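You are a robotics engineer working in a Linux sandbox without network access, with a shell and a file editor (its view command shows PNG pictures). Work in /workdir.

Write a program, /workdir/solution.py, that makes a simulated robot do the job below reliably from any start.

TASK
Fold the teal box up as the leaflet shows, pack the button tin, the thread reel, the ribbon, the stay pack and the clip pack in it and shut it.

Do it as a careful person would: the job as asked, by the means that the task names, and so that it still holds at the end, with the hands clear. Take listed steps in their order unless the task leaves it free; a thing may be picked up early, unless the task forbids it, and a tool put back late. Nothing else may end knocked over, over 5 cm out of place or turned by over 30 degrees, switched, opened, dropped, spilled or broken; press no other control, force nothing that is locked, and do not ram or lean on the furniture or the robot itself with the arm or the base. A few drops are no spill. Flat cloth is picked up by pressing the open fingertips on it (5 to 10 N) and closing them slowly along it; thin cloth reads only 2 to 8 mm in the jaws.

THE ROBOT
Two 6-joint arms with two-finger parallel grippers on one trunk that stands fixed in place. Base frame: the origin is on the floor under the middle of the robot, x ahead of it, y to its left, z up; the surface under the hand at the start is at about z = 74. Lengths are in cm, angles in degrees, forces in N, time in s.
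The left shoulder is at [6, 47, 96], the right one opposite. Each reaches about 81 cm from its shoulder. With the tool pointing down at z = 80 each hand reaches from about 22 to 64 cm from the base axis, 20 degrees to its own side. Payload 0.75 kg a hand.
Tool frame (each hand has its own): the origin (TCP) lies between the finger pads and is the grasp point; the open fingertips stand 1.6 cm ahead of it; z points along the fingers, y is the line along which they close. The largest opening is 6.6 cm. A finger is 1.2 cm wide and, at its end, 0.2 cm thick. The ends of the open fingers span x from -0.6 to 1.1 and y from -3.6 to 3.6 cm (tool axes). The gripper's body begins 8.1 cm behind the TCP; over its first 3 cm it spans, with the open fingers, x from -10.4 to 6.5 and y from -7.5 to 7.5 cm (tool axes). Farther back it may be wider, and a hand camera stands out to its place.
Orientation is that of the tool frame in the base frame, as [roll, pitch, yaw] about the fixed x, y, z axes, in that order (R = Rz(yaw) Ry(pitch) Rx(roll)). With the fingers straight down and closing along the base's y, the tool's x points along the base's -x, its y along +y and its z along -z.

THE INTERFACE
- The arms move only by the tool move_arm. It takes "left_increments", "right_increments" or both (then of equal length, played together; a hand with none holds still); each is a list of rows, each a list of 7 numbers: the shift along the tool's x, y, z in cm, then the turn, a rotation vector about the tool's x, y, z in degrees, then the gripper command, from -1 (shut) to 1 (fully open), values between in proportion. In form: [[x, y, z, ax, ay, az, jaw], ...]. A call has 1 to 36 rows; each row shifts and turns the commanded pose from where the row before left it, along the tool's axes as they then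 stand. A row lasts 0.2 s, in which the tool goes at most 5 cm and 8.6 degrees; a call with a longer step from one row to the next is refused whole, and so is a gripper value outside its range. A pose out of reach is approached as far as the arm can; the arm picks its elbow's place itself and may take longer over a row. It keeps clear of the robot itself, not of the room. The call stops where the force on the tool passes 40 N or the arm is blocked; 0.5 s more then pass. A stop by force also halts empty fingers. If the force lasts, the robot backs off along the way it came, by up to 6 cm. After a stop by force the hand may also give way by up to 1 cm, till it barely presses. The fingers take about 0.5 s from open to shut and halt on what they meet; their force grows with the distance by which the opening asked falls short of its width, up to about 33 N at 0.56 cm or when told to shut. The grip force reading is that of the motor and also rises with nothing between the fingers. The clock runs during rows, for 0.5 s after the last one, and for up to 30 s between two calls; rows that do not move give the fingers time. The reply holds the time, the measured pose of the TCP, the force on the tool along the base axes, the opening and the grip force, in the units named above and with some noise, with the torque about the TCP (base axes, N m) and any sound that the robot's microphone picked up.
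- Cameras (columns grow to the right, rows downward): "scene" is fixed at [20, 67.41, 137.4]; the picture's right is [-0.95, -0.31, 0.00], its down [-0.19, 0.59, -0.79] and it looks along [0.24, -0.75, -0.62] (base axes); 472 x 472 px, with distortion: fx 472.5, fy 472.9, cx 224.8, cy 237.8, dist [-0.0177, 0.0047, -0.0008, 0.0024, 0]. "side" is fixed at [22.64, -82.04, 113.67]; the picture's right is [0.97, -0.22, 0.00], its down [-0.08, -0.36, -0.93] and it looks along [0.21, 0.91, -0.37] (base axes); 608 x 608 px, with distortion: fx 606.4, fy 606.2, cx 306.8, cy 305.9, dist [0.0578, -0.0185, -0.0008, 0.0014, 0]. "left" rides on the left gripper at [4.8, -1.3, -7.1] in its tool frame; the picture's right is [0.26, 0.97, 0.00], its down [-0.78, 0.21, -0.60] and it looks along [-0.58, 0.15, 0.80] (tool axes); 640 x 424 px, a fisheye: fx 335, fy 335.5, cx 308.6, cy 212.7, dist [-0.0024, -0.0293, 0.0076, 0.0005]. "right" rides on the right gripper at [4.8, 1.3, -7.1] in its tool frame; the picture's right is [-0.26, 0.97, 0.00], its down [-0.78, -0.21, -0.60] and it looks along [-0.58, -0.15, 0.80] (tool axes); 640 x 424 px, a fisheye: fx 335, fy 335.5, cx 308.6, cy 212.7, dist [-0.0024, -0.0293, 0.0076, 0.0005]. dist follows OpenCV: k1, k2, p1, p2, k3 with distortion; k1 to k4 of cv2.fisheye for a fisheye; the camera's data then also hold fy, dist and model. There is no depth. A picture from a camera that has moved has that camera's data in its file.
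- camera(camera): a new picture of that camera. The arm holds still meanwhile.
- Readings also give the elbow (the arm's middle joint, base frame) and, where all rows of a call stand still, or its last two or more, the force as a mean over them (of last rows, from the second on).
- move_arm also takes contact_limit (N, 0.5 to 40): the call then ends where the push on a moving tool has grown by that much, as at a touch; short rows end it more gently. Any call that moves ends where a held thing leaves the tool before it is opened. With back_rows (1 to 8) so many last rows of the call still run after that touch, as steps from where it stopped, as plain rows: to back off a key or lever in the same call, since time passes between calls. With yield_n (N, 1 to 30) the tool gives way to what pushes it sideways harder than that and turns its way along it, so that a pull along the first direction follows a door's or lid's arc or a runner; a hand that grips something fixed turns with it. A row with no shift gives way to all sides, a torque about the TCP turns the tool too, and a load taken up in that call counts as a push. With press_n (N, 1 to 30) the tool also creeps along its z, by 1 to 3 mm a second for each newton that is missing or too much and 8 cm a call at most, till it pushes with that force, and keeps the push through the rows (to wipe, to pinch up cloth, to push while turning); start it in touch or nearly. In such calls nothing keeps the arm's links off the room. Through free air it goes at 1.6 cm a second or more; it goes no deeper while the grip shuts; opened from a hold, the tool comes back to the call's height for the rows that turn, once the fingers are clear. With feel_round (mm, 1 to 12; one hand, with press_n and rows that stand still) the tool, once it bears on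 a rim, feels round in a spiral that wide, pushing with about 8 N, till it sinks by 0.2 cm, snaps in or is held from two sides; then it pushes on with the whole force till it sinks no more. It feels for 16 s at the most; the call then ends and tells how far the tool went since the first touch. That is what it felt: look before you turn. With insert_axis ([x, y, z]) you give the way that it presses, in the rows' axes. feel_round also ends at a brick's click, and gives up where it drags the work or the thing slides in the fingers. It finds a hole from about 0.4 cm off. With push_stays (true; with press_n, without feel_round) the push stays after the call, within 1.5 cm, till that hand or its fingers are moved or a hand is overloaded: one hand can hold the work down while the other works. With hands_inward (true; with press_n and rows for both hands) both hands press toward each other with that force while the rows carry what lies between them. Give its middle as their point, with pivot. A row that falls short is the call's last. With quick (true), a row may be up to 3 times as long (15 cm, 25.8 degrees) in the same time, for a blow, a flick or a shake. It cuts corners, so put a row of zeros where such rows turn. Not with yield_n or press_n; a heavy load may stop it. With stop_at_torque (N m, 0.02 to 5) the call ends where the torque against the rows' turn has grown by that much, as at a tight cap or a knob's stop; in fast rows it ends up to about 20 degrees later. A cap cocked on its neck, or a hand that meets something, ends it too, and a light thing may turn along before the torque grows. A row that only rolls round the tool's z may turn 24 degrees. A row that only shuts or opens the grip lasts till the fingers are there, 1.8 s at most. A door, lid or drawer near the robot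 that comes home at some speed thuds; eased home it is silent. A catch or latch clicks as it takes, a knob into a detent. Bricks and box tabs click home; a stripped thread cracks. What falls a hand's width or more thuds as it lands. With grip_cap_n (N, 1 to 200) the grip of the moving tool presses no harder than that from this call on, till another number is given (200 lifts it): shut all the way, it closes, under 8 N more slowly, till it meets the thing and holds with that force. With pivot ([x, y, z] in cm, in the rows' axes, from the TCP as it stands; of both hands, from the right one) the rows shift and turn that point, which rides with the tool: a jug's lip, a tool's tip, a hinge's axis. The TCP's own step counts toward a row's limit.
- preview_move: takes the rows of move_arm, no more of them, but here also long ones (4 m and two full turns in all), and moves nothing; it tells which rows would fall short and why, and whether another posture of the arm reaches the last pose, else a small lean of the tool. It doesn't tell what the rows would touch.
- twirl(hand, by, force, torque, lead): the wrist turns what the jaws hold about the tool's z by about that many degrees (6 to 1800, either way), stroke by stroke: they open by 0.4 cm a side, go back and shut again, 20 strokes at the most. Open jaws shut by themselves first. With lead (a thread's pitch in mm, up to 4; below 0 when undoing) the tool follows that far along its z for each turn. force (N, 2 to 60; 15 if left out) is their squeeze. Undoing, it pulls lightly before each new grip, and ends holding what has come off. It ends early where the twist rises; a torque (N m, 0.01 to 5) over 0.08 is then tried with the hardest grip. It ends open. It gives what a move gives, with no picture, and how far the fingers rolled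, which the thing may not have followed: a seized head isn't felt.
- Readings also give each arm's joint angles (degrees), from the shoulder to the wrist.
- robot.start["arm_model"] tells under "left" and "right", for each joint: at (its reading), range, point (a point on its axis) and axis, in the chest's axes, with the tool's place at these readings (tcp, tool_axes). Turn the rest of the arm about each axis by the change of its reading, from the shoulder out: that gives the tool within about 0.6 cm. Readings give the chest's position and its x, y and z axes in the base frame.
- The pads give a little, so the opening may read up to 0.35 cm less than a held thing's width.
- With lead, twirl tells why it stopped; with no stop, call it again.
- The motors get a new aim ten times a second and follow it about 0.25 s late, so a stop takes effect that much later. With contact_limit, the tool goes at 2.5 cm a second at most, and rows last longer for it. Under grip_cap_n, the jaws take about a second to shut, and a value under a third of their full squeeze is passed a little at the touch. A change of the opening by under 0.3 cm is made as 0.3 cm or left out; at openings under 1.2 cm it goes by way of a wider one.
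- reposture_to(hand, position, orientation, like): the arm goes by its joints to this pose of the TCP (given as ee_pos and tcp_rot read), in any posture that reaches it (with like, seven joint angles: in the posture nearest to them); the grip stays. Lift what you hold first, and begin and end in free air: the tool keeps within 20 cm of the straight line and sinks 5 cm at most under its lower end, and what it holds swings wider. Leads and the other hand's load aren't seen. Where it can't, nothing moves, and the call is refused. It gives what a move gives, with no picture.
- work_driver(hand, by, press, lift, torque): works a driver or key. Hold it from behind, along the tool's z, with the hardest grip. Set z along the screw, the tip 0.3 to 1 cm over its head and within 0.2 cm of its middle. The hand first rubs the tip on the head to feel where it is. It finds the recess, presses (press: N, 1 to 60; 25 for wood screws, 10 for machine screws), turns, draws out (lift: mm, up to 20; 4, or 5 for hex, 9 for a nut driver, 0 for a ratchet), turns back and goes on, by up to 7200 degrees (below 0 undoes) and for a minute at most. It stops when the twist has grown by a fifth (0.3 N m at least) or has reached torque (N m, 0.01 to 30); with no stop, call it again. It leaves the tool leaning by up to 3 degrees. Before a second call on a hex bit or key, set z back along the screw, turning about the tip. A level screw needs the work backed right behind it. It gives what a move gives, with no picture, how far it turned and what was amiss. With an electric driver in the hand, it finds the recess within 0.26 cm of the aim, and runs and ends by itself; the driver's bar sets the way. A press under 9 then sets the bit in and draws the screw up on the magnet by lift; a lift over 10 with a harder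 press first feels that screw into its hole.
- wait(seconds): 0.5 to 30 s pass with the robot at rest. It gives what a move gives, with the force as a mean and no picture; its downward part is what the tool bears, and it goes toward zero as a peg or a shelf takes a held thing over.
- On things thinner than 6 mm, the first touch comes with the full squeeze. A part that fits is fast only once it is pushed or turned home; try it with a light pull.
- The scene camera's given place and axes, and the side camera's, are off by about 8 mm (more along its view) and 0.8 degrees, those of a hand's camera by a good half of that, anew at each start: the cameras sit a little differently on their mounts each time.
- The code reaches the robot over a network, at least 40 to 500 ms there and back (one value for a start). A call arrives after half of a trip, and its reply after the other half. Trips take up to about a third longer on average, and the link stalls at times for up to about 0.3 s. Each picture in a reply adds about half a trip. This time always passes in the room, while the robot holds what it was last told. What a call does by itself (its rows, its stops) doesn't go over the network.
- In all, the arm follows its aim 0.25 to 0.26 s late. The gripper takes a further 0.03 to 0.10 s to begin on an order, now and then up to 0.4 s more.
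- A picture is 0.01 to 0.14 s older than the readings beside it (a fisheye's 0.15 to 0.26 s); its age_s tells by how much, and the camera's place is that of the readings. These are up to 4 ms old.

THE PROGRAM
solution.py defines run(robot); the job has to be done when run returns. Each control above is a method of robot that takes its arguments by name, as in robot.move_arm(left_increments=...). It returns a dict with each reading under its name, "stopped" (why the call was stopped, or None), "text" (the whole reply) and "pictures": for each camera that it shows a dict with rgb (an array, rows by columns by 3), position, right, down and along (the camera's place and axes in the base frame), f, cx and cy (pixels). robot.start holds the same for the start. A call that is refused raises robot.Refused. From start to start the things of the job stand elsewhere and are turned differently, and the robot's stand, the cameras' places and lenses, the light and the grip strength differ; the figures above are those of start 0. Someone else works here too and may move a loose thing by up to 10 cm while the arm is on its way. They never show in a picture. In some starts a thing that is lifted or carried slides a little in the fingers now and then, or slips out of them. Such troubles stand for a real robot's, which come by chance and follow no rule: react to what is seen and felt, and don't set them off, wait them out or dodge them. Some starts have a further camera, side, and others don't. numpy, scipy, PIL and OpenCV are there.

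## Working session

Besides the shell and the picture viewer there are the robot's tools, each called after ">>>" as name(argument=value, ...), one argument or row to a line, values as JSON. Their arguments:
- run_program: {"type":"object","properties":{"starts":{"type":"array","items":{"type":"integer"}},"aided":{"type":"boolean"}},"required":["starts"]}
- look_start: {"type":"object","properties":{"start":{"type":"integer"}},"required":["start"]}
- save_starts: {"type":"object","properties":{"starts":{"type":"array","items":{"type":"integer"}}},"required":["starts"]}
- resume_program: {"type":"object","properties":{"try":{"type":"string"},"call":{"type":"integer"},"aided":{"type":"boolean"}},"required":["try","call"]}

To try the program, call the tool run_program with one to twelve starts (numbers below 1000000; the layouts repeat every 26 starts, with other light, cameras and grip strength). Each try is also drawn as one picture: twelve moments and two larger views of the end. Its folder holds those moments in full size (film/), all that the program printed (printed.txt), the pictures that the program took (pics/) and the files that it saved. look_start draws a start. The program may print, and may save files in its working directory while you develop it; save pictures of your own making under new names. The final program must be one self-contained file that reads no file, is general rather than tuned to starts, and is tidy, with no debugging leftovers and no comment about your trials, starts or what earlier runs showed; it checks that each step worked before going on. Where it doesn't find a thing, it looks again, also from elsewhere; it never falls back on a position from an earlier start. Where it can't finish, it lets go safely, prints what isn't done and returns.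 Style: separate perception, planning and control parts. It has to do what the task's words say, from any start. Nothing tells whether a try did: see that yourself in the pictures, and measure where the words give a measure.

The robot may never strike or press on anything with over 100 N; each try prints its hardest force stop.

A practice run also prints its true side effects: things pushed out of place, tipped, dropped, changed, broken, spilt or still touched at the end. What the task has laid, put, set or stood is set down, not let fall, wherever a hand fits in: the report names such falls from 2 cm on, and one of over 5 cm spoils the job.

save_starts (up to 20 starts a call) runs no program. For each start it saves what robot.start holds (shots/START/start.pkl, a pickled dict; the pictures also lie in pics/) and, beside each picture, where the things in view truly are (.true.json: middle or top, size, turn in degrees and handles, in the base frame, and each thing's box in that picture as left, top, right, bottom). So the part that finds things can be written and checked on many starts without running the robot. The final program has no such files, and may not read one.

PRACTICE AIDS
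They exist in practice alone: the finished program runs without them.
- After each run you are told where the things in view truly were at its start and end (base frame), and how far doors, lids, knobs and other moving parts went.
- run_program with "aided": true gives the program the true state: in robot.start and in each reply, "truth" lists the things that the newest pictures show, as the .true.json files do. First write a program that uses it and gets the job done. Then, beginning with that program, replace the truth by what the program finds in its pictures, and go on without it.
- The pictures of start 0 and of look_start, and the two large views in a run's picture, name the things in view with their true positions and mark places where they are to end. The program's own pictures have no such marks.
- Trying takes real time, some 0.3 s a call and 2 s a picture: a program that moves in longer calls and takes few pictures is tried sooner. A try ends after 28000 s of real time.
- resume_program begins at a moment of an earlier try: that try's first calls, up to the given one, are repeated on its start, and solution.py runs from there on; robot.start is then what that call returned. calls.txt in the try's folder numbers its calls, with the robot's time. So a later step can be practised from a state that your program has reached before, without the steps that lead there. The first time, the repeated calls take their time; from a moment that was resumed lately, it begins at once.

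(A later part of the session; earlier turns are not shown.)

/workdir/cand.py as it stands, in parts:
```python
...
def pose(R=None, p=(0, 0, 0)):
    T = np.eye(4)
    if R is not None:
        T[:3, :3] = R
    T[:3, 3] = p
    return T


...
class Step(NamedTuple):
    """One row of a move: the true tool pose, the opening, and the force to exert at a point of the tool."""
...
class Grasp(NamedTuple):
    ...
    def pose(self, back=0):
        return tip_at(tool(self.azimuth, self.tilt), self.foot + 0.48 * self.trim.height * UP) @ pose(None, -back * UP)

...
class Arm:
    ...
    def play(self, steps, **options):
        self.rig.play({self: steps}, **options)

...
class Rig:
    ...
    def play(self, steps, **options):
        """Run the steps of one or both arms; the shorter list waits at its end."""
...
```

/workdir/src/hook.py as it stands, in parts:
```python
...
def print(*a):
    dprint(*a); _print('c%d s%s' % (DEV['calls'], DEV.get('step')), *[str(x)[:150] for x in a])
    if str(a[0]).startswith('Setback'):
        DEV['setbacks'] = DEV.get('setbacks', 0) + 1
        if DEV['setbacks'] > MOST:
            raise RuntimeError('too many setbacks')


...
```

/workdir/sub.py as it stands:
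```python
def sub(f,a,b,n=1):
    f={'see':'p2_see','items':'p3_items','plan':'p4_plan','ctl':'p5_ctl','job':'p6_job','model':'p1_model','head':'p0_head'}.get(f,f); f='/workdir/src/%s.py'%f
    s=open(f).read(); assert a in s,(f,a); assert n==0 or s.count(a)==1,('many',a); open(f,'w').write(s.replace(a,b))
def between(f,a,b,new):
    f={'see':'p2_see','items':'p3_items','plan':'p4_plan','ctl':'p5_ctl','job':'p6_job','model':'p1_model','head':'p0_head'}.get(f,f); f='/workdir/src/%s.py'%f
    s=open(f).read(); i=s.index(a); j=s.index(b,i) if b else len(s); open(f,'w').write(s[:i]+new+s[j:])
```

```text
truly, at the start (base frame, cm): teal box middle [48.1, 1.9, 74.1], turned 5.0 degrees; button tin middle [36.8, -23.0, 75.9], turned -106.0 degrees; teal box inside top [48.0, 2.1, 74.3], turned 5.0 degrees; thread reel middle [34.5, -31.3, 76.3], turned -106.0 degrees; ribbon middle [45.0, -25.4, 75.7], turned -106.0 degrees; stay pack middle [42.9, -33.5, 75.8], turned -16.0 degrees; clip pack middle [52.6, -29.8, 75.9], turned -106.0 degrees; teal box left side middle [36.2, 0.8, 74.1], turned to 0.0 degrees (shut 90.0, open 0.0); teal box left front ear middle [37.2, -9.3, 74.1], turned to -0.0 degrees (shut 90.0, open 0.0); teal box left back ear middle [35.3, 10.6, 74.1], turned to 0.0 degrees (shut 90.0, open 0.0); trim board middle [43.9, -29.4, 74.4], turned -106.0 degrees; teal box front wall middle [49.0, -8.0, 74.1], turned to -0.0 degrees (shut 90.0, open 0.0); teal box wall top middle [49.2, -10.5, 74.1], turned to -0.0 degrees (shut 90.0, open 0.0); teal box back wall middle [47.1, 11.8, 74.1], turned to -0.0 degrees (shut 90.0, open 0.0); teal box left lid wing middle [35.4, 20.4, 74.1], turned to 0.0 degrees (shut 90.0, open 0.0); teal box inner wall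 middle [49.5, -13.1, 74.1], turned to 0.0 degrees (shut 90.0, open 0.0)
truly, at the end (base frame, cm): teal box middle [39.1, 3.0, 74.1], turned -1.0 degrees; button tin middle [35.3, 6.2, 75.4], turned -102.0 degrees; teal box inside top [39.1, 3.1, 74.3], turned -1.0 degrees; thread reel middle [43.8, 1.1, 75.8], turned -85.0 degrees; ribbon middle [42.7, 6.6, 75.2], turned -107.0 degrees; stay pack middle [38.9, 0.8, 75.3], turned 89.0 degrees; clip pack middle [34.1, 1.0, 75.4], turned -91.0 degrees; teal box wall top middle [38.9, -4.4, 78.7], turned to 89.1 degrees (shut 90.0, open 0.0); teal box left front ear middle [32.1, -4.2, 76.4], turned to 89.6 degrees (shut 90.0, open 0.0); teal box front wall middle [38.9, -4.7, 76.4], turned to 89.3 degrees (shut 90.0, open 0.0); teal box inner wall middle [38.9, -4.0, 76.5], turned to 89.9 degrees (shut 90.0, open 0.0); teal box lid flap middle [38.9, -3.6, 76.7], turned to 86.3 degrees (shut 90.0, open 0.0); trim board middle [43.9, -29.4, 74.4], turned -106.0 degrees; teal box left back ear middle [32.1, 10.5, 76.4], turned to 89.4 degrees (shut 90.0, open 0.0); teal box back wall middle [39.2, 10.7, 76.4], turned to 87.2 degrees (shut 90.0, open 0.0); teal box right front ear middle [45.7, -4.5, 76.4], turned to 89.6 degrees (shut 90.0, open 0.0)
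truly, parts that move: teal box left side turns from 90 (shut) to 0 (open) degrees: 0 at the start, 0 to 147 on the way, 89.7 at the end; teal box left front ear turns from 90 (shut) to 0 (open) degrees: -0 at the start, -28.7 to 141.5 on the way, 89.6 at the end; teal box left back ear turns from 90 (shut) to 0 (open) degrees: 0 at the start, -28.7 to 142.3 on the way, 89.4 at the end; teal box front wall turns from 90 (shut) to 0 (open) degrees: -0 at the start, -1.9 to 90.6 on the way, 89.3 at the end; teal box wall top turns from 90 (shut) to 0 (open) degrees: -0 at the start, -0.1 to 97.2 on the way, 89.1 at the end; teal box back wall turns from 90 (shut) to 0 (open) degrees: -0 at the start, -3.7 to 90.6 on the way, 87.2 at the end; teal box left lid wing turns from 90 (shut) to 0 (open) degrees: 0 at the start, 0 to 157.8 on the way, 92.1 at the end; teal box inner wall turns from 90 (shut) to 0 (open) degrees: 0 at the start, 0 to 109.5 on the way, 89.9 at the end
Setback: the box has left its place
Setback: the box has left its place

start 4107: the program ran to its end; ended at 1021 s after 513 calls; force stops 0; side effects: none; picture: runs/079_start4107/film.png
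truly, at the start (base frame, cm): teal box middle [41.3, 3.8, 74.1], turned 5.0 degrees; button tin middle [35.1, -26.0, 75.9], turned -89.0 degrees; teal box inside top [41.3, 4.0, 74.3], turned 5.0 degrees; thread reel middle [35.3, -34.6, 76.3], turned -89.0 degrees; ribbon middle [43.6, -25.8, 75.7], turned -89.0 degrees; stay pack middle [44.0, -34.2, 75.8], turned 1.0 degrees; clip pack middle [52.2, -27.8, 75.9], turned -89.0 degrees; teal box left side middle [29.4, 2.9, 74.1], turned to 0.0 degrees (shut 90.0, open 0.0); teal box left front ear middle [30.2, -7.3, 74.1], turned to -0.0 degrees (shut 90.0, open 0.0); teal box left back ear middle [28.6, 12.7, 74.1], turned to 0.0 degrees (shut 90.0, open 0.0); teal box front wall middle [42.1, -6.1, 74.1], turned to -0.0 degrees (shut 90.0, open 0.0); teal box wall top middle [42.3, -8.6, 74.1], turned to -0.0 degrees (shut 90.0, open 0.0); teal box back wall middle [40.5, 13.7, 74.1], turned to -0.0 degrees (shut 90.0, open 0.0); teal box inner wall middle [42.5, -11.2, 74.1], turned to 0.0 degrees (shut 90.0, open 0.0); trim board middle [43.7, -30.0, 74.4], turned -89.0 degrees; teal box left lid wing middle [28.8, 22.5, 74.1], turned to 0.0 degrees (shut 90.0, open 0.0)
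truly, at the end (base frame, cm): teal box middle [40.2, 2.3, 74.1], turned -4.0 degrees; button tin middle [36.6, 6.0, 75.4], turned -85.0 degrees; teal box inside top [40.2, 2.5, 74.3], turned -4.0 degrees; thread reel middle [44.6, 0.3, 75.8], turned -69.0 degrees; ribbon middle [43.5, 5.8, 75.2], turned -109.0 degrees; stay pack middle [40.0, 0.4, 75.3], turned 87.0 degrees; clip pack middle [35.0, 0.6, 75.4], turned -94.0 degrees; teal box wall top middle [39.7, -5.0, 78.7], turned to 89.8 degrees (shut 90.0, open 0.0); teal box left front ear middle [32.9, -4.6, 76.4], turned to 89.6 degrees (shut 90.0, open 0.0); teal box front wall middle [39.7, -5.4, 76.4], turned to 89.3 degrees (shut 90.0, open 0.0); teal box lid flap middle [39.7, -4.2, 76.9], turned to 87.0 degrees (shut 90.0, open 0.0); teal box inner wall middle [39.7, -4.7, 76.4], turned to 89.3 degrees (shut 90.0, open 0.0); trim board middle [43.7, -30.0, 74.4], turned -89.0 degrees; teal box left back ear middle [33.5, 10.1, 76.4], turned to 89.3 degrees (shut 90.0, open 0.0); teal box right front ear middle [46.5, -5.5, 76.4], turned to 89.6 degrees (shut 90.0, open 0.0); teal box back wall middle [40.7, 10.1, 76.4], turned to 87.1 degrees (shut 90.0, open 0.0)
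truly, parts that move: teal box left side turns from 90 (shut) to 0 (open) degrees: 0 at the start, 0 to 147.4 on the way, 89.6 at the end; teal box left front ear turns from 90 (shut) to 0 (open) degrees: -0 at the start, -30.7 to 142.5 on the way, 89.6 at the end; teal box left back ear turns from 90 (shut) to 0 (open) degrees: 0 at the start, -30.6 to 142.3 on the way, 89.3 at the end; teal box front wall turns from 90 (shut) to 0 (open) degrees: -0 at the start, -2.8 to 89.9 on the way, 89.3 at the end; teal box wall top turns from 90 (shut) to 0 (open) degrees: -0 at the start, -0.1 to 97.3 on the way, 89.8 at the end; teal box back wall turns from 90 (shut) to 0 (open) degrees: -0 at the start, -2.9 to 90.6 on the way, 87.1 at the end; teal box inner wall turns from 90 (shut) to 0 (open) degrees: 0 at the start, 0 to 109.4 on the way, 89.3 at the end; teal box left lid wing turns from 90 (shut) to 0 (open) degrees: 0 at the start, 0 to 156.4 on the way, 90.6 at the end
Setback: the box has left its place
Setback: the ribbon doesn't lie in the box

start 4371: the program ran to its end; ended at 971 s after 475 calls; force stops 0; side effects: none; picture: runs/079_start4371/film.png
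truly, at the start (base frame, cm): teal box middle [42.3, 2.7, 74.1], turned 31.0 degrees; button tin middle [39.2, -25.4, 75.9], turned -115.0 degrees; teal box inside top [42.2, 2.9, 74.3], turned 31.0 degrees; thread reel middle [35.6, -33.2, 76.3], turned -115.0 degrees; ribbon middle [46.9, -29.0, 75.7], turned -115.0 degrees; stay pack middle [43.5, -36.7, 75.8], turned -25.0 degrees; clip pack middle [53.7, -34.6, 75.9], turned -115.0 degrees; teal box left side middle [32.1, -3.4, 74.1], turned to 0.0 degrees (shut 90.0, open 0.0); teal box left back ear middle [27.0, 5.0, 74.1], turned to 0.0 degrees (shut 90.0, open 0.0); teal box left front ear middle [37.4, -12.1, 74.1], turned to -0.0 degrees (shut 90.0, open 0.0); teal box back wall middle [37.2, 11.2, 74.1], turned to -0.0 degrees (shut 90.0, open 0.0); teal box left lid wing middle [22.8, 13.9, 74.1], turned to 0.0 degrees (shut 90.0, open 0.0); teal box front wall middle [47.5, -5.8, 74.1], turned to -0.0 degrees (shut 90.0, open 0.0); teal box wall top middle [48.8, -8.0, 74.1], turned to -0.0 degrees (shut 90.0, open 0.0); teal box lid middle [32.3, 19.3, 74.1], turned to -0.0 degrees (shut 90.0, open 0.0); teal box inner wall middle [50.1, -10.1, 74.1], turned to 0.0 degrees (shut 90.0, open 0.0)
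truly, at the end (base frame, cm): teal box middle [39.5, 3.0, 74.1], turned -1.0 degrees; button tin middle [35.6, 6.1, 75.4], turned -112.0 degrees; teal box inside top [39.5, 3.2, 74.3], turned -1.0 degrees; thread reel middle [43.9, 0.6, 75.8], turned -97.0 degrees; ribbon middle [42.7, 6.3, 75.2], turned -117.0 degrees; stay pack middle [39.2, 0.6, 75.3], turned -90.0 degrees; clip pack middle [34.5, 1.3, 75.4], turned -91.0 degrees; teal box wall top middle [39.4, -4.3, 78.7], turned to 88.4 degrees (shut 90.0, open 0.0); teal box left front ear middle [32.6, -4.2, 76.4], turned to 89.6 degrees (shut 90.0, open 0.0); teal box front wall middle [39.4, -4.7, 76.4], turned to 89.3 degrees (shut 90.0, open 0.0); teal box inner wall middle [39.5, -4.0, 76.5], turned to 90.7 degrees (shut 90.0, open 0.0); teal box lid flap middle [39.5, -3.5, 76.7], turned to 86.1 degrees (shut 90.0, open 0.0); teal box left back ear middle [32.5, 10.4, 76.4], turned to 89.3 degrees (shut 90.0, open 0.0); trim board middle [45.1, -32.8, 74.4], turned -115.0 degrees; teal box right front ear middle [46.3, -4.4, 76.4], turned to 89.6 degrees (shut 90.0, open 0.0); teal box left side middle [29.9, 3.1, 76.4], turned to 89.4 degrees (shut 90.0, open 0.0)
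truly, parts that move: teal box left side turns from 90 (shut) to 0 (open) degrees: 0 at the start, 0 to 147.7 on the way, 89.4 at the end; teal box left back ear turns from 90 (shut) to 0 (open) degrees: 0 at the start, -26.5 to 142.6 on the way, 89.3 at the end; teal box left front ear turns from 90 (shut) to 0 (open) degrees: -0 at the start, -26.1 to 141.9 on the way, 89.6 at the end; teal box back wall turns from 90 (shut) to 0 (open) degrees: -0 at the start, -4.8 to 90.6 on the way, 87.2 at the end; teal box left lid wing turns from 90 (shut) to 0 (open) degrees: 0 at the start, 0 to 158.2 on the way, 91.9 at the end; teal box front wall turns from 90 (shut) to 0 (open) degrees: -0 at the start, -2.5 to 90.6 on the way, 89.3 at the end; teal box wall top turns from 90 (shut) to 0 (open) degrees: -0 at the start, -0.1 to 95.5 on the way, 88.4 at the end; teal box lid turns from 90 (shut) to 0 (open) degrees: -0 at the start, -0.3 to 93.5 on the way, 93.4 at the end

start 4659: the program ran to its end; ended at 1063 s after 477 calls; force stops 0; side effects: none; picture: runs/079_start4659/film.png
truly, at the start (base frame, cm): teal box middle [39.8, 0.5, 74.1], turned -23.0 degrees; button tin middle [39.9, -23.5, 75.9], turned -97.0 degrees; teal box inside top [39.8, 0.6, 74.3], turned -23.0 degrees; thread reel middle [38.8, -32.1, 76.3], turned -97.0 degrees; ribbon middle [48.3, -24.6, 75.7], turned -97.0 degrees; stay pack middle [47.4, -33.0, 75.8], turned -7.0 degrees; clip pack middle [56.5, -27.9, 75.9], turned -97.0 degrees; teal box left front ear middle [24.8, -4.1, 74.1], turned to -0.0 degrees (shut 90.0, open 0.0); teal box left side middle [28.8, 5.2, 74.1], turned to 0.0 degrees (shut 90.0, open 0.0); trim board middle [47.8, -28.8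, 74.4], turned -97.0 degrees; teal box front wall middle [35.8, -8.6, 74.1], turned to -0.0 degrees (shut 90.0, open 0.0); teal box wall top middle [34.8, -11.0, 74.1], turned to -0.0 degrees (shut 90.0, open 0.0); teal box inner wall middle [33.8, -13.3, 74.1], turned to 0.0 degrees (shut 90.0, open 0.0); teal box left back ear middle [32.8, 14.3, 74.1], turned to 0.0 degrees (shut 90.0, open 0.0); teal box back wall middle [43.7, 9.6, 74.1], turned to -0.0 degrees (shut 90.0, open 0.0); teal box right front ear middle [46.6, -13.6, 74.1], turned to -0.0 degrees (shut 90.0, open 0.0)
truly, at the end (base frame, cm): teal box middle [38.8, 2.9, 74.1], turned -1.0 degrees; button tin middle [35.1, 5.8, 75.4], turned -95.0 degrees; teal box inside top [38.8, 3.0, 74.3], turned -1.0 degrees; thread reel middle [43.3, 0.8, 75.8], turned -78.0 degrees; ribbon middle [42.1, 6.5, 75.2], turned -96.0 degrees; stay pack middle [38.8, 0.8, 75.3], turned 89.0 degrees; clip pack middle [33.7, 0.7, 75.4], turned -91.0 degrees; teal box wall top middle [38.7, -4.5, 78.7], turned to 88.8 degrees (shut 90.0, open 0.0); teal box left front ear middle [31.9, -4.4, 76.4], turned to 89.6 degrees (shut 90.0, open 0.0); teal box front wall middle [38.7, -4.8, 76.4], turned to 89.3 degrees (shut 90.0, open 0.0); teal box lid flap middle [38.7, -3.6, 77.3], turned to 88.2 degrees (shut 90.0, open 0.0); teal box inner wall middle [38.7, -4.1, 76.5], turned to 90.2 degrees (shut 90.0, open 0.0); teal box left back ear middle [31.8, 10.3, 76.4], turned to 89.4 degrees (shut 90.0, open 0.0); teal box right front ear middle [45.6, -4.5, 76.4], turned to 89.6 degrees (shut 90.0, open 0.0); trim board middle [47.8, -28.8, 74.4], turned -97.0 degrees; teal box left lid wing middle [29.7, 3.4, 77.2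], turned to 92.2 degrees (shut 90.0, open 0.0)
truly, parts that move: teal box left front ear turns from 90 (shut) to 0 (open) degrees: -0 at the start, -69.8 to 157 on the way, 89.6 at the end; teal box left side turns from 90 (shut) to 0 (open) degrees: 0 at the start, 0 to 158.3 on the way, 90 at the end; teal box front wall turns from 90 (shut) to 0 (open) degrees: -0 at the start, -1.8 to 90.6 on the way, 89.3 at the end; teal box wall top turns from 90 (shut) to 0 (open) degrees: -0 at the start, -0 to 97.5 on the way, 88.8 at the end; teal box inner wall turns from 90 (shut) to 0 (open) degrees: 0 at the start, 0 to 110 on the way, 90.2 at the end; teal box left back ear turns from 90 (shut) to 0 (open) degrees: 0 at the start, -69.7 to 156.6 on the way, 89.4 at the end; teal box back wall turns from 90 (shut) to 0 (open) degrees: -0 at the start, -4.2 to 90.6 on the way, 87 at the end; teal box right front ear turns from 90 (shut) to 0 (open) degrees: -0 at the start, -22.8 to 141.2 on the way, 89.6 at the end

start 4952: the program ran to its end; ended at 1119 s after 508 calls; force stops 0; side effects: none; picture: runs/079_start4952/film.png
truly, at the start (base frame, cm): teal box middle [45.2, 0.0, 74.1], turned 10.0 degrees; button tin middle [37.6, -23.3, 75.9], turned -104.0 degrees; teal box inside top [45.1, 0.2, 74.3], turned 10.0 degrees; thread reel middle [35.4, -31.7, 76.3], turned -104.0 degrees; ribbon middle [45.8, -25.4, 75.7], turned -104.0 degrees; stay pack middle [43.9, -33.6, 75.8], turned -14.0 degrees; clip pack middle [53.5, -29.7, 75.9], turned -104.0 degrees; teal box left back ear middle [31.7, 7.7, 74.1], turned to 0.0 degrees (shut 90.0, open 0.0); teal box left side middle [33.4, -2.1, 74.1], turned to 0.0 degrees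 (shut 90.0, open 0.0); teal box back wall middle [43.4, 9.8, 74.1], turned to -0.0 degrees (shut 90.0, open 0.0); teal box left lid wing middle [31.0, 17.4, 74.1], turned to 0.0 degrees (shut 90.0, open 0.0); teal box left front ear middle [35.2, -12.1, 74.1], turned to -0.0 degrees (shut 90.0, open 0.0); teal box lid middle [41.8, 19.1, 74.1], turned to 0.0 degrees (shut 90.0, open 0.0); teal box front wall middle [46.9, -9.7, 74.1], turned to -0.0 degrees (shut 90.0, open 0.0); teal box wall top middle [47.4, -12.3, 74.1], turned to -0.0 degrees (shut 90.0, open 0.0); teal box right back ear middle [55.1, 11.8, 74.1], turned to 0.0 degrees (shut 90.0, open 0.0)
truly, at the end (base frame, cm): teal box middle [39.4, 2.1, 74.1], turned 0.0 degrees; button tin middle [35.5, 5.0, 75.4], turned -97.0 degrees; teal box inside top [39.4, 2.2, 74.3], turned 0.0 degrees; thread reel middle [43.7, 0.1, 75.8], turned -84.0 degrees; ribbon middle [42.6, 5.3, 75.2], turned -104.0 degrees; stay pack middle [39.3, 0.0, 75.3], turned 90.0 degrees; clip pack middle [34.3, 0.1, 75.4], turned -90.0 degrees; teal box left front ear middle [32.6, -5.3, 76.4], turned to 89.6 degrees (shut 90.0, open 0.0); teal box wall top middle [39.4, -5.3, 78.7], turned to 82.9 degrees (shut 90.0, open 0.0); teal box front wall middle [39.4, -5.6, 76.4], turned to 89.4 degrees (shut 90.0, open 0.0); teal box lid flap middle [39.4, -4.5, 77.0], turned to 87.3 degrees (shut 90.0, open 0.0); teal box inner wall middle [39.4, -4.9, 76.5], turned to 96.1 degrees (shut 90.0, open 0.0); trim board middle [44.8, -29.5, 74.4], turned -104.0 degrees; teal box left back ear middle [32.2, 9.4, 76.4], turned to 89.3 degrees (shut 90.0, open 0.0); teal box right front ear middle [46.2, -5.3, 76.4], turned to 89.6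 degrees (shut 90.0, open 0.0); teal box left lid wing middle [30.1, 2.4, 77.0], turned to 87.4 degrees (shut 90.0, open 0.0)
truly, parts that move: teal box left back ear turns from 90 (shut) to 0 (open) degrees: 0 at the start, -31.1 to 142.4 on the way, 89.3 at the end; teal box left side turns from 90 (shut) to 0 (open) degrees: 0 at the start, 0 to 149 on the way, 89 at the end; teal box back wall turns from 90 (shut) to 0 (open) degrees: -0 at the start, -3.9 to 90.6 on the way, 87.1 at the end; teal box left lid wing turns from 90 (shut) to 0 (open) degrees: 0 at the start, 0 to 155.5 on the way, 87.4 at the end; teal box left front ear turns from 90 (shut) to 0 (open) degrees: -0 at the start, -30.6 to 141.6 on the way, 89.6 at the end; teal box lid turns from 90 (shut) to 0 (open) degrees: 0 at the start, -0.2 to 92.1 on the way, 92.1 at the end; teal box front wall turns from 90 (shut) to 0 (open) degrees: -0 at the start, -1.6 to 90 on the way, 89.4 at the end; teal box wall top turns from 90 (shut) to 0 (open) degrees: -0 at the start, -0.1 to 90 on the way, 82.9 at the end
Setback: the box has left its place

start 5245: the program ran to its end; ended at 1015 s after 448 calls; force stops 0; side effects: none; picture: runs/079_start5245/film.png
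truly, at the start (base frame, cm): teal box middle [44.7, -0.3, 74.1], turned 1.0 degrees; button tin middle [35.3, -22.6, 75.9], turned -108.0 degrees; teal box inside top [44.7, -0.1, 74.3], turned 1.0 degrees; thread reel middle [32.8, -30.8, 76.3], turned -108.0 degrees; ribbon middle [43.4, -25.2, 75.7], turned -108.0 degrees; stay pack middle [41.1, -33.3, 75.8], turned -18.0 degrees; clip pack middle [50.9, -29.9, 75.9], turned -108.0 degrees; teal box left side middle [32.8, -0.5, 74.1], turned to 0.0 degrees (shut 90.0, open 0.0); teal box left back ear middle [32.6, 9.3, 74.1], turned to 0.0 degrees (shut 90.0, open 0.0); teal box left front ear middle [33.1, -10.7, 74.1], turned to -0.0 degrees (shut 90.0, open 0.0); teal box back wall middle [44.5, 9.7, 74.1], turned to -0.0 degrees (shut 90.0, open 0.0); teal box front wall middle [45.0, -10.2, 74.1], turned to -0.0 degrees (shut 90.0, open 0.0); teal box wall top middle [45.0, -12.8, 74.1], turned to -0.0 degrees (shut 90.0, open 0.0); teal box left lid wing middle [33.3, 19.1, 74.1], turned to 0.0 degrees (shut 90.0, open 0.0); teal box inner wall middle [45.1, -15.3, 74.1], turned to 0.0 degrees (shut 90.0, open 0.0); teal box lid middle [44.3, 19.1, 74.1], turned to 0.0 degrees (shut 90.0, open 0.0)
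truly, at the end (base frame, cm): teal box middle [39.8, 2.0, 74.1], turned -1.0 degrees; button tin middle [36.2, 5.2, 75.4], turned -103.0 degrees; teal box inside top [39.8, 2.2, 74.3], turned -1.0 degrees; thread reel middle [44.3, -0.2, 75.8], turned -102.0 degrees; ribbon middle [43.4, 5.3, 75.2], turned -108.0 degrees; stay pack middle [39.7, -0.3, 75.3], turned -90.0 degrees; clip pack middle [34.9, 0.3, 75.4], turned -91.0 degrees; teal box wall top middle [39.7, -5.3, 78.7], turned to 89.6 degrees (shut 90.0, open 0.0); teal box left front ear middle [32.9, -5.3, 76.4], turned to 89.6 degrees (shut 90.0, open 0.0); trim board middle [42.2, -29.2, 74.4], turned -108.0 degrees; teal box front wall middle [39.7, -5.7, 76.4], turned to 89.3 degrees (shut 90.0, open 0.0); teal box inner wall middle [39.7, -5.0, 76.4], turned to 89.5 degrees (shut 90.0, open 0.0); teal box lid flap middle [39.7, -4.5, 76.7], turned to 86.3 degrees (shut 90.0, open 0.0); teal box left back ear middle [32.7, 9.4, 76.4], turned to 89.3 degrees (shut 90.0, open 0.0); teal box right front ear middle [46.5, -5.4, 76.4], turned to 89.6 degrees (shut 90.0, open 0.0); teal box left side middle [30.1, 2.1, 76.4], turned to 89.2 degrees (shut 90.0, open 0.0)
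truly, parts that move: teal box left side turns from 90 (shut) to 0 (open) degrees: 0 at the start, 0 to 149.1 on the way, 89.2 at the end; teal box left back ear turns from 90 (shut) to 0 (open) degrees: 0 at the start, -30.3 to 142 on the way, 89.3 at the end; teal box left front ear turns from 90 (shut) to 0 (open) degrees: -0 at the start, -29.8 to 142.6 on the way, 89.6 at the end; teal box back wall turns from 90 (shut) to 0 (open) degrees: -0 at the start, -4.4 to 90.6 on the way, 87.2 at the end; teal box front wall turns from 90 (shut) to 0 (open) degrees: -0 at the start, -1.2 to 90.6 on the way, 89.3 at the end; teal box wall top turns from 90 (shut) to 0 (open) degrees: -0 at the start, -0.1 to 97.6 on the way, 89.6 at the end; teal box left lid wing turns from 90 (shut) to 0 (open) degrees: 0 at the start, 0 to 152.3 on the way, 87 at the end; teal box inner wall turns from 90 (shut) to 0 (open) degrees: 0 at the start, 0 to 110.6 on the way, 89.5 at the end
```

```bash
cd /workdir && cp solution.py solution_079.py && cp -r src src_bak_079; ls runs/079_start4107 runs/079_start4107/film; ls runs/079_start4107/pics | grep png | tail -32 | tr '\n' ' '; cat mont.py; python3 - <<'P'
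from PIL import Image
im=Image.open('/workdir/runs/079_start4107/film.png'); print(im.size)
P
```

```text
runs/079_start4107:
calls.txt
film
film.png
pics
printed.txt
solution.py

runs/079_start4107/film:
00_0s.png
01_29s.png
02_67s.png
03_109s.png
04_159s.png
05_242s.png
06_344s.png
07_480s.png
08_660s.png
09_782s.png
10_916s.png
11_1021s.png
429_left.png 435_right.png 437_right.png 439_right.png 446_left.png 453_right.png 455_right.png 457_right.png 464_left.png 470_right.png 472_right.png 474_right.png 478_left.png 479_right.png 481_right.png 484_right.png 491_left.png 497_right.png 499_right.png 501_right.png 508_left.png 515_right.png 517_right.png 519_right.png 526_left.png 532_right.png 534_right.png 536_right.png 541_left.png 551_right.png 563_left.png 564_right.png #!/usr/bin/env python3
"""mont.py out cols scale files...  (file may be name:x0,y0,x1,y1)"""
import sys,cv2,numpy as np,os
out,cols,W=sys.argv[1],int(sys.argv[2]),int(sys.argv[3])
ims=[]
for f in sys.argv[4:]:
    crop=None
    if ':' in f: f,c=f.split(':'); crop=[int(v) for v in c.split(',')]
    im=cv2.imread(f)
    if crop: im=im[crop[1]:crop[3],crop[0]:crop[2]]
    s=W/im.shape[1]
    im=cv2.resize(im,None,fx=s,fy=s,interpolation=cv2.INTER_CUBIC if s>1 else cv2.INTER_AREA)
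    g=float(os.environ.get('G',1))
    if g!=1: im=(255*(im/255.)**g).astype(np.uint8)
    cv2.putText(im,os.path.basename(f)[:-4],(3,14),0,0.5,(0,255,255),1)
    ims.append(im[:,:W])
rows=[]
for i in range(0,len(ims),cols):
    r=ims[i:i+cols];H=max(x.shape[0] for x in r)
    row=np.zeros((H,W*cols,3),np.uint8)
    for j,x in enumerate(r): row[:x.shape[0],j*W:j*W+x.shape[1]]=x
    rows.append(row)
cv2.imwrite(out,np.vstack(rows))
(1280, 1000)
```

View /workdir/runs/079_start4107/film.png

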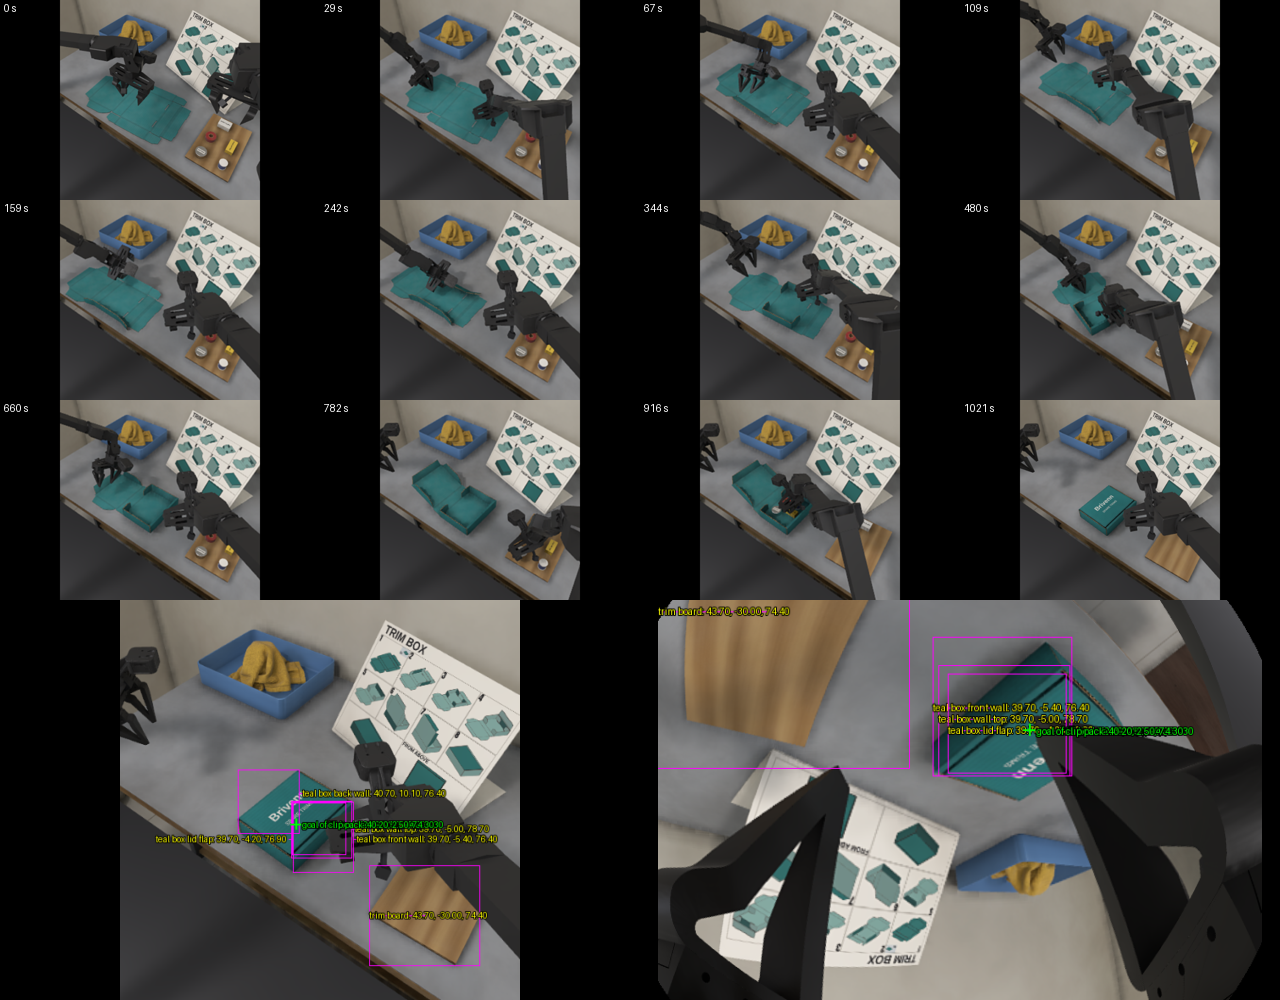

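```bash
cd /workdir && mkdir -p v/e079 && for s in 2094 2381 2668 2955 3242 3531 3820 4107 4371 4659 4952 5245; do cp runs/079_start$s/film/11_* v/e079/$s.png; done; ./mont.py v/ends079.png 4 340 v/e079/*.png; cat calls.py | head -30; sed -n '395,440p' runs/079_start4107/calls.txt | cut -c1-150; P=runs/079_start4107/pics; ./mont.py v/rib079.png 3 440 $P/457_right.png $P/464_left.png $P/470_right.png $P/472_right.png $P/474_right.png $P/484_right.png
```

```text
#!/usr/bin/env python3
exec(open('/workdir/dv.py').read())
run,a,b=sys.argv[1],int(sys.argv[2]),int(sys.argv[3]); hands=[h for h in HANDS if len(sys.argv)<5 or h[0] in sys.argv[4]]
for e in getlog(run):
    if e[0]=='call' and a<=e[1]<=b and e[2]!='camera':
        s='c%d t%.0f %s'%(e[1],e[3]['t'],e[2][:4])
        for h in hands:
            k=Kinematics(h); g,q=e[5][h]; T=k.forward(q); G=k.forward(g); p=apply(T,(.36,0,TIP)); d=p-apply(G,(.36,0,TIP))
            s+=' %s %.1f %.1f %.2f d %.2f %.2f %.2f F %.0f %.0f %.0f w%.2f g%.0f'%(h[0].upper(),*p[:2],p[2]-74,*d,*e[3][h+'_ft_force'],e[3][h+'_width'],e[3][h+'_gripper_force'])
        print(s,'|',e[4] if len(sys.argv)<6 else ' '.join(x for x in e[4].split() if x[0] in '-0123456789' or x.rstrip('-0123456789') in sys.argv[5].split(',')),(e[3].get('stopped') or '')[:60])
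395 816.5 s move_arm
396 816.6 s camera
397 819.2 s move_arm
398 821.0 s move_arm
399 822.3 s move_arm
400 825.1 s move_arm
401 826.4 s move_arm
402 826.5 s camera
403 827.8 s move_arm
404 827.8 s camera
405 830.6 s move_arm
406 830.7 s camera
407 832.7 s move_arm
408 833.9 s move_arm
409 835.8 s move_arm
410 838.0 s move_arm
411 839.7 s move_arm
412 842.1 s move_arm
413 842.1 s camera
414 845.5 s move_arm
415 847.2 s move_arm
416 848.5 s move_arm
417 851.4 s move_arm
418 852.7 s move_arm
419 852.8 s camera
420 855.5 s move_arm
421 855.6 s camera
422 859.5 s move_arm
423 859.5 s camera
424 860.6 s reposture_to
425 861.4 s reposture_to
426 863.6 s move_arm
427 863.6 s camera
428 863.7 s camera
429 866.3 s move_arm
430 866.4 s camera
431 869.3 s move_arm
432 869.4 s camera
433 871.6 s move_arm
434 872.8 s move_arm
435 874.8 s move_arm
436 876.9 s move_arm
437 878.7 s move_arm
438 881.4 s move_arm
439 881.4 s camera
440 884.8 s move_arm
```

View /workdir/v/ends079.png

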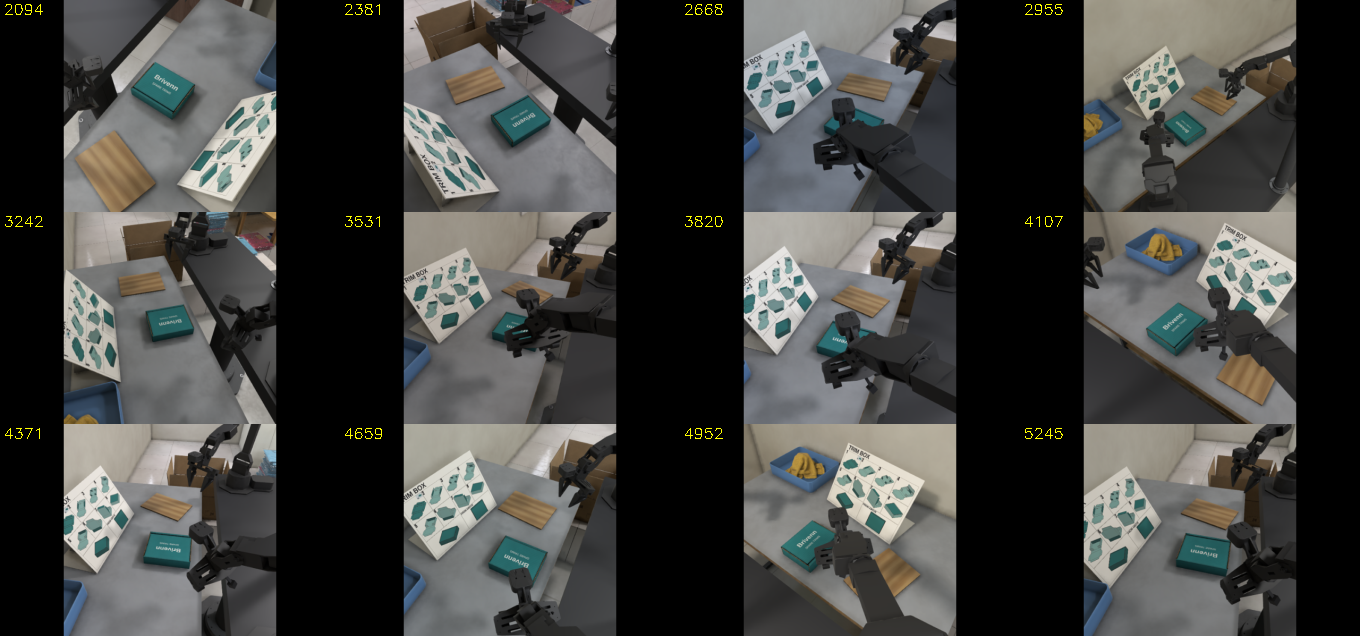

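View /workdir/v/rib079.png

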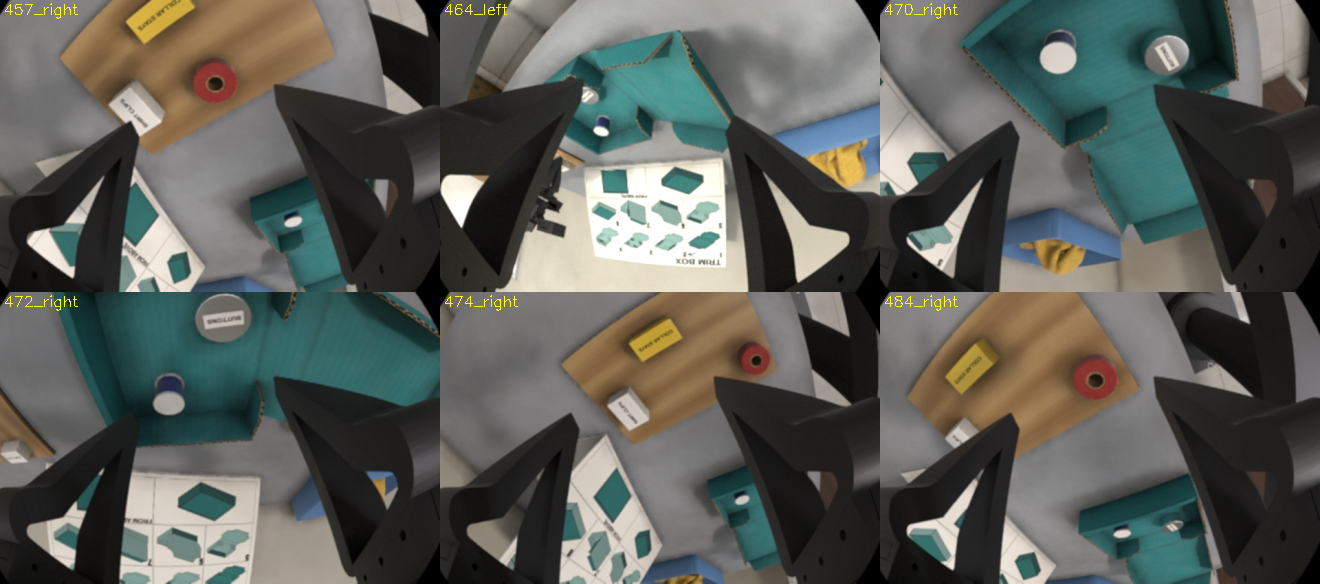

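```bash
cd /workdir; grep -n "^class Grasp" -A48 src/p4_plan.py; cat > solution.py <<'E'
def run(robot):
    def show(tag, r):
        t = r.get('truth') or []
        t = t['things'] if isinstance(t, dict) else t
        print(tag, r['t'], r['right_ee_pos'], r['right_width'], r['right_gripper_force'], r.get('stopped'), [x['centre'] for x in t if x['name'] == 'ribbon'])
    show('start', robot.start)
    show('closed', robot.move_arm(right_increments=[[0, 0, 0, 0, 0, 0, -1]] * 8, grip_cap_n=7))
    show('lifted', robot.move_arm(right_increments=[[0, 0, -1, 0, 0, 0, -1]] * 6))
    show('later', robot.wait(seconds=2))
E
```

```text
343:class Grasp(NamedTuple):
344-    """Holds a trim, standing on the point foot, by its sides."""
345-    trim: Trim
346-    foot: np.ndarray
347-    azimuth: float
348-    tilt: float
349-
350-    def pose(self, back=0):
351-        return tip_at(tool(self.azimuth, self.tilt), self.foot + 0.48 * self.trim.height * UP) @ pose(None, -back * UP)
352-
353-    def aloft(self):
354-        """The pose at which the trim clears the box's walls."""
355-        return raised(self.pose(), TABLE + 6.2 - self.foot[2])
356-
357-    def opening(self):
358-        return min(self.trim.width + 2, OPEN)
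359-
360-    def in_slot(self, box):
361-        x, y, azimuth = self.trim.slot
362-        return self._replace(foot=apply(box.T, (x, y, CARD)), azimuth=azimuth + bearing(box.T[:2, 0]))
363-
364-    def before(self, box):
365-        """The pose in front of the box from which the trim goes straight to its slot."""
366-        return shifted(self.in_slot(box).aloft(), -(12 + self.trim.slot[1]) * box.T[:3, 1])
367-
368-    def releasing(self, width):
369-        return [Step(self.pose(), width + 0.9)] * 4 + line([self.pose(), self.pose(7)], 1)
370-
371-
372-def clearance(T, opening, points):
373-    """How far the points stay from the fingers and the gripper's body."""
374-    x, y, z = apply(inv(T), points).T
375-    back = TIP - z
376-    fingers = np.max([TIP_EDGE[0] - 0.345 * back - x, x - TIP_EDGE[2] - 0.207 * back,
377-                      np.abs(y) - opening / 2 - 0.21 - 0.47 * back, -back], axis=0)
378-    return np.minimum(fingers, np.max([-10.4 - x, x - 6.5, np.abs(y) - 7.5, 8 - back], axis=0)).min()
379-
380-
381-def best_grasp(trim, T, box, kin, obstacles):
382-    """The grasp at which the arm is at ease, here and in the box, and the hand has room."""
383-    def merit(grasp):
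384-        slot = grasp.in_slot(box).pose()
385-        way = line([grasp.pose(8), grasp.pose(), grasp.aloft(), grasp.before(box), slot], 9, 25)
386-        room = clearance(grasp.pose(), grasp.opening(), obstacles), clearance(slot, trim.width + 0.9, box.brim())
387-        return (min(kin.ease([step.T for step in way]), 12) + np.minimum(room, 1) @ [12, 5]
388-                + 0.02 * (grasp.tilt - abs(grasp.azimuth - 70)))
389-
390-    azimuths = np.arange(-50, 131, 15) if trim.round else bearing(T[:2, 0]) + np.array([-180, 0, 180])
391-    return max((Grasp(trim, T[:3, 3], azimuth, tilt) for azimuth in azimuths for tilt in (4, 12, 20, 28)), key=merit)
```

>>> resume_program(
  try="079_start4107",
  call=409,
  aided=true,
)

```text
start 4107: the program ran to its end; ended at 846 s after 3 calls; force stops 0; side effects: none; picture: runs/080_start4107/film.png
truly, at the start (base frame, cm): teal box middle [41.3, 3.8, 74.1], turned 5.0 degrees; button tin middle [35.1, -26.0, 75.9], turned -89.0 degrees; teal box inside top [41.3, 4.0, 74.3], turned 5.0 degrees; thread reel middle [35.3, -34.6, 76.3], turned -89.0 degrees; ribbon middle [43.6, -25.8, 75.7], turned -89.0 degrees; stay pack middle [44.0, -34.2, 75.8], turned 1.0 degrees; clip pack middle [52.2, -27.8, 75.9], turned -89.0 degrees; teal box left side middle [29.4, 2.9, 74.1], turned to 0.0 degrees (shut 90.0, open 0.0); teal box left front ear middle [30.2, -7.3, 74.1], turned to -0.0 degrees (shut 90.0, open 0.0); teal box left back ear middle [28.6, 12.7, 74.1], turned to 0.0 degrees (shut 90.0, open 0.0); teal box front wall middle [42.1, -6.1, 74.1], turned to -0.0 degrees (shut 90.0, open 0.0); teal box wall top middle [42.3, -8.6, 74.1], turned to -0.0 degrees (shut 90.0, open 0.0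); teal box back wall middle [40.5, 13.7, 74.1], turned to -0.0 degrees (shut 90.0, open 0.0); teal box inner wall middle [42.5, -11.2, 74.1], turned to 0.0 degrees (shut 90.0, open 0.0); trim board middle [43.7, -30.0, 74.4], turned -89.0 degrees; teal box left lid wing middle [28.8, 22.5, 74.1], turned to 0.0 degrees (shut 90.0, open 0.0)
truly, at the end (base frame, cm): teal box middle [40.3, 2.5, 74.1], turned -3.0 degrees; button tin middle [36.7, 6.1, 75.4], turned -84.0 degrees; teal box inside top [40.3, 2.6, 74.3], turned -3.0 degrees; thread reel middle [44.8, 0.8, 75.8], turned -69.0 degrees; ribbon middle [34.2, -25.9, 75.7], turned -93.0 degrees; stay pack middle [44.0, -34.2, 75.8], turned 1.0 degrees; clip pack middle [52.2, -27.8, 75.9], turned -89.0 degrees; trim board middle [43.7, -30.0, 74.4], turned -89.0 degrees; teal box lid flap middle [41.5, 27.3, 84.1], turned to 57.2 degrees (shut 90.0, open 0.0); teal box left lid wing middle [32.0, 20.6, 80.9], turned to 90.6 degrees (shut 90.0, open 0.0); teal box lid middle [41.2, 20.6, 79.2], turned to -0.2 degrees (shut 90.0, open 0.0); teal box wall top middle [39.9, -4.9, 78.7], turned to 89.8 degrees (shut 90.0, open 0.0); teal box front wall middle [39.9, -5.2, 76.4], turned to 89.3 degrees (shut 90.0, open 0.0); teal box right front ear middle [46.7, -5.2, 76.4], turned to 89.6 degrees (shut 90.0, open 0.0); teal box inner wall middle [39.9, -4.5, 76.4], turned to 89.3 degrees (shut 90.0, open 0.0); teal box left front ear middle [33.1, -4.5, 76.4], turned to 89.6 degrees (shut 90.0, open 0.0)
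truly, parts that move: teal box left side turns from 90 (shut) to 0 (open) degrees: 0 at the start, 0 to 147.4 on the way, 89.6 at the end; teal box left front ear turns from 90 (shut) to 0 (open) degrees: -0 at the start, -30.7 to 142.5 on the way, 89.6 at the end; teal box left back ear turns from 90 (shut) to 0 (open) degrees: 0 at the start, -30.6 to 142.3 on the way, 85.1 at the end; teal box front wall turns from 90 (shut) to 0 (open) degrees: -0 at the start, -2.8 to 89.9 on the way, 89.3 at the end; teal box wall top turns from 90 (shut) to 0 (open) degrees: -0 at the start, -0.1 to 97.3 on the way, 89.8 at the end; teal box back wall turns from 90 (shut) to 0 (open) degrees: -0 at the start, -2.9 to 25.8 on the way, 25.8 at the end; teal box inner wall turns from 90 (shut) to 0 (open) degrees: 0 at the start, 0 to 109.4 on the way, 89.3 at the end; teal box left lid wing turns from 90 (shut) to 0 (open) degrees: 0 at the start, 0 to 156.4 on the way, 90.6 at the end
start 835.8 [43.87, -26.73, 77.76] 6.19 0.0 None [[34.2, -25.9, 75.7]]
closed 842.0 [44.04, -26.58, 77.79] 0.0 22.6 None [[34.2, -25.9, 75.7]]
lifted 843.7 [43.16, -29.28, 82.28] 0.0 22.6 None [[34.2, -25.9, 75.7]]
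later 846.2 [43.14, -29.28, 82.28] 0.0 22.9 None [[34.2, -25.9, 75.7]]
```

```bash
cd /workdir && cp solution_079.py solution.py && md5sum solution.py
```

```text
36ae240399986180c83030b2127599c8  solution.py
```

```bash
cd /workdir && python3 - <<'P'
from sub import sub
sub('job','arm.play([Step(grasp.pose(), 0)] * 8, grip_cap_n=7)','arm.play([Step(grasp.pose(), 0)] * 13, grip_cap_n=7)     # so light a grip closes slowly')
P
cat src/p[0-9]*.py > solution.py && python3 -m py_compile solution.py && diff solution_079.py solution.py; md5sum solution.py; awk 'length>120' solution.py | wc -l
```

```text
1599c1599
<         arm.play([Step(grasp.pose(), 0)] * 8, grip_cap_n=7)
---
>         arm.play([Step(grasp.pose(), 0)] * 13, grip_cap_n=7)     # so light a grip closes slowly
5f0c183456961e2353e536579911591f  solution.py
0
```

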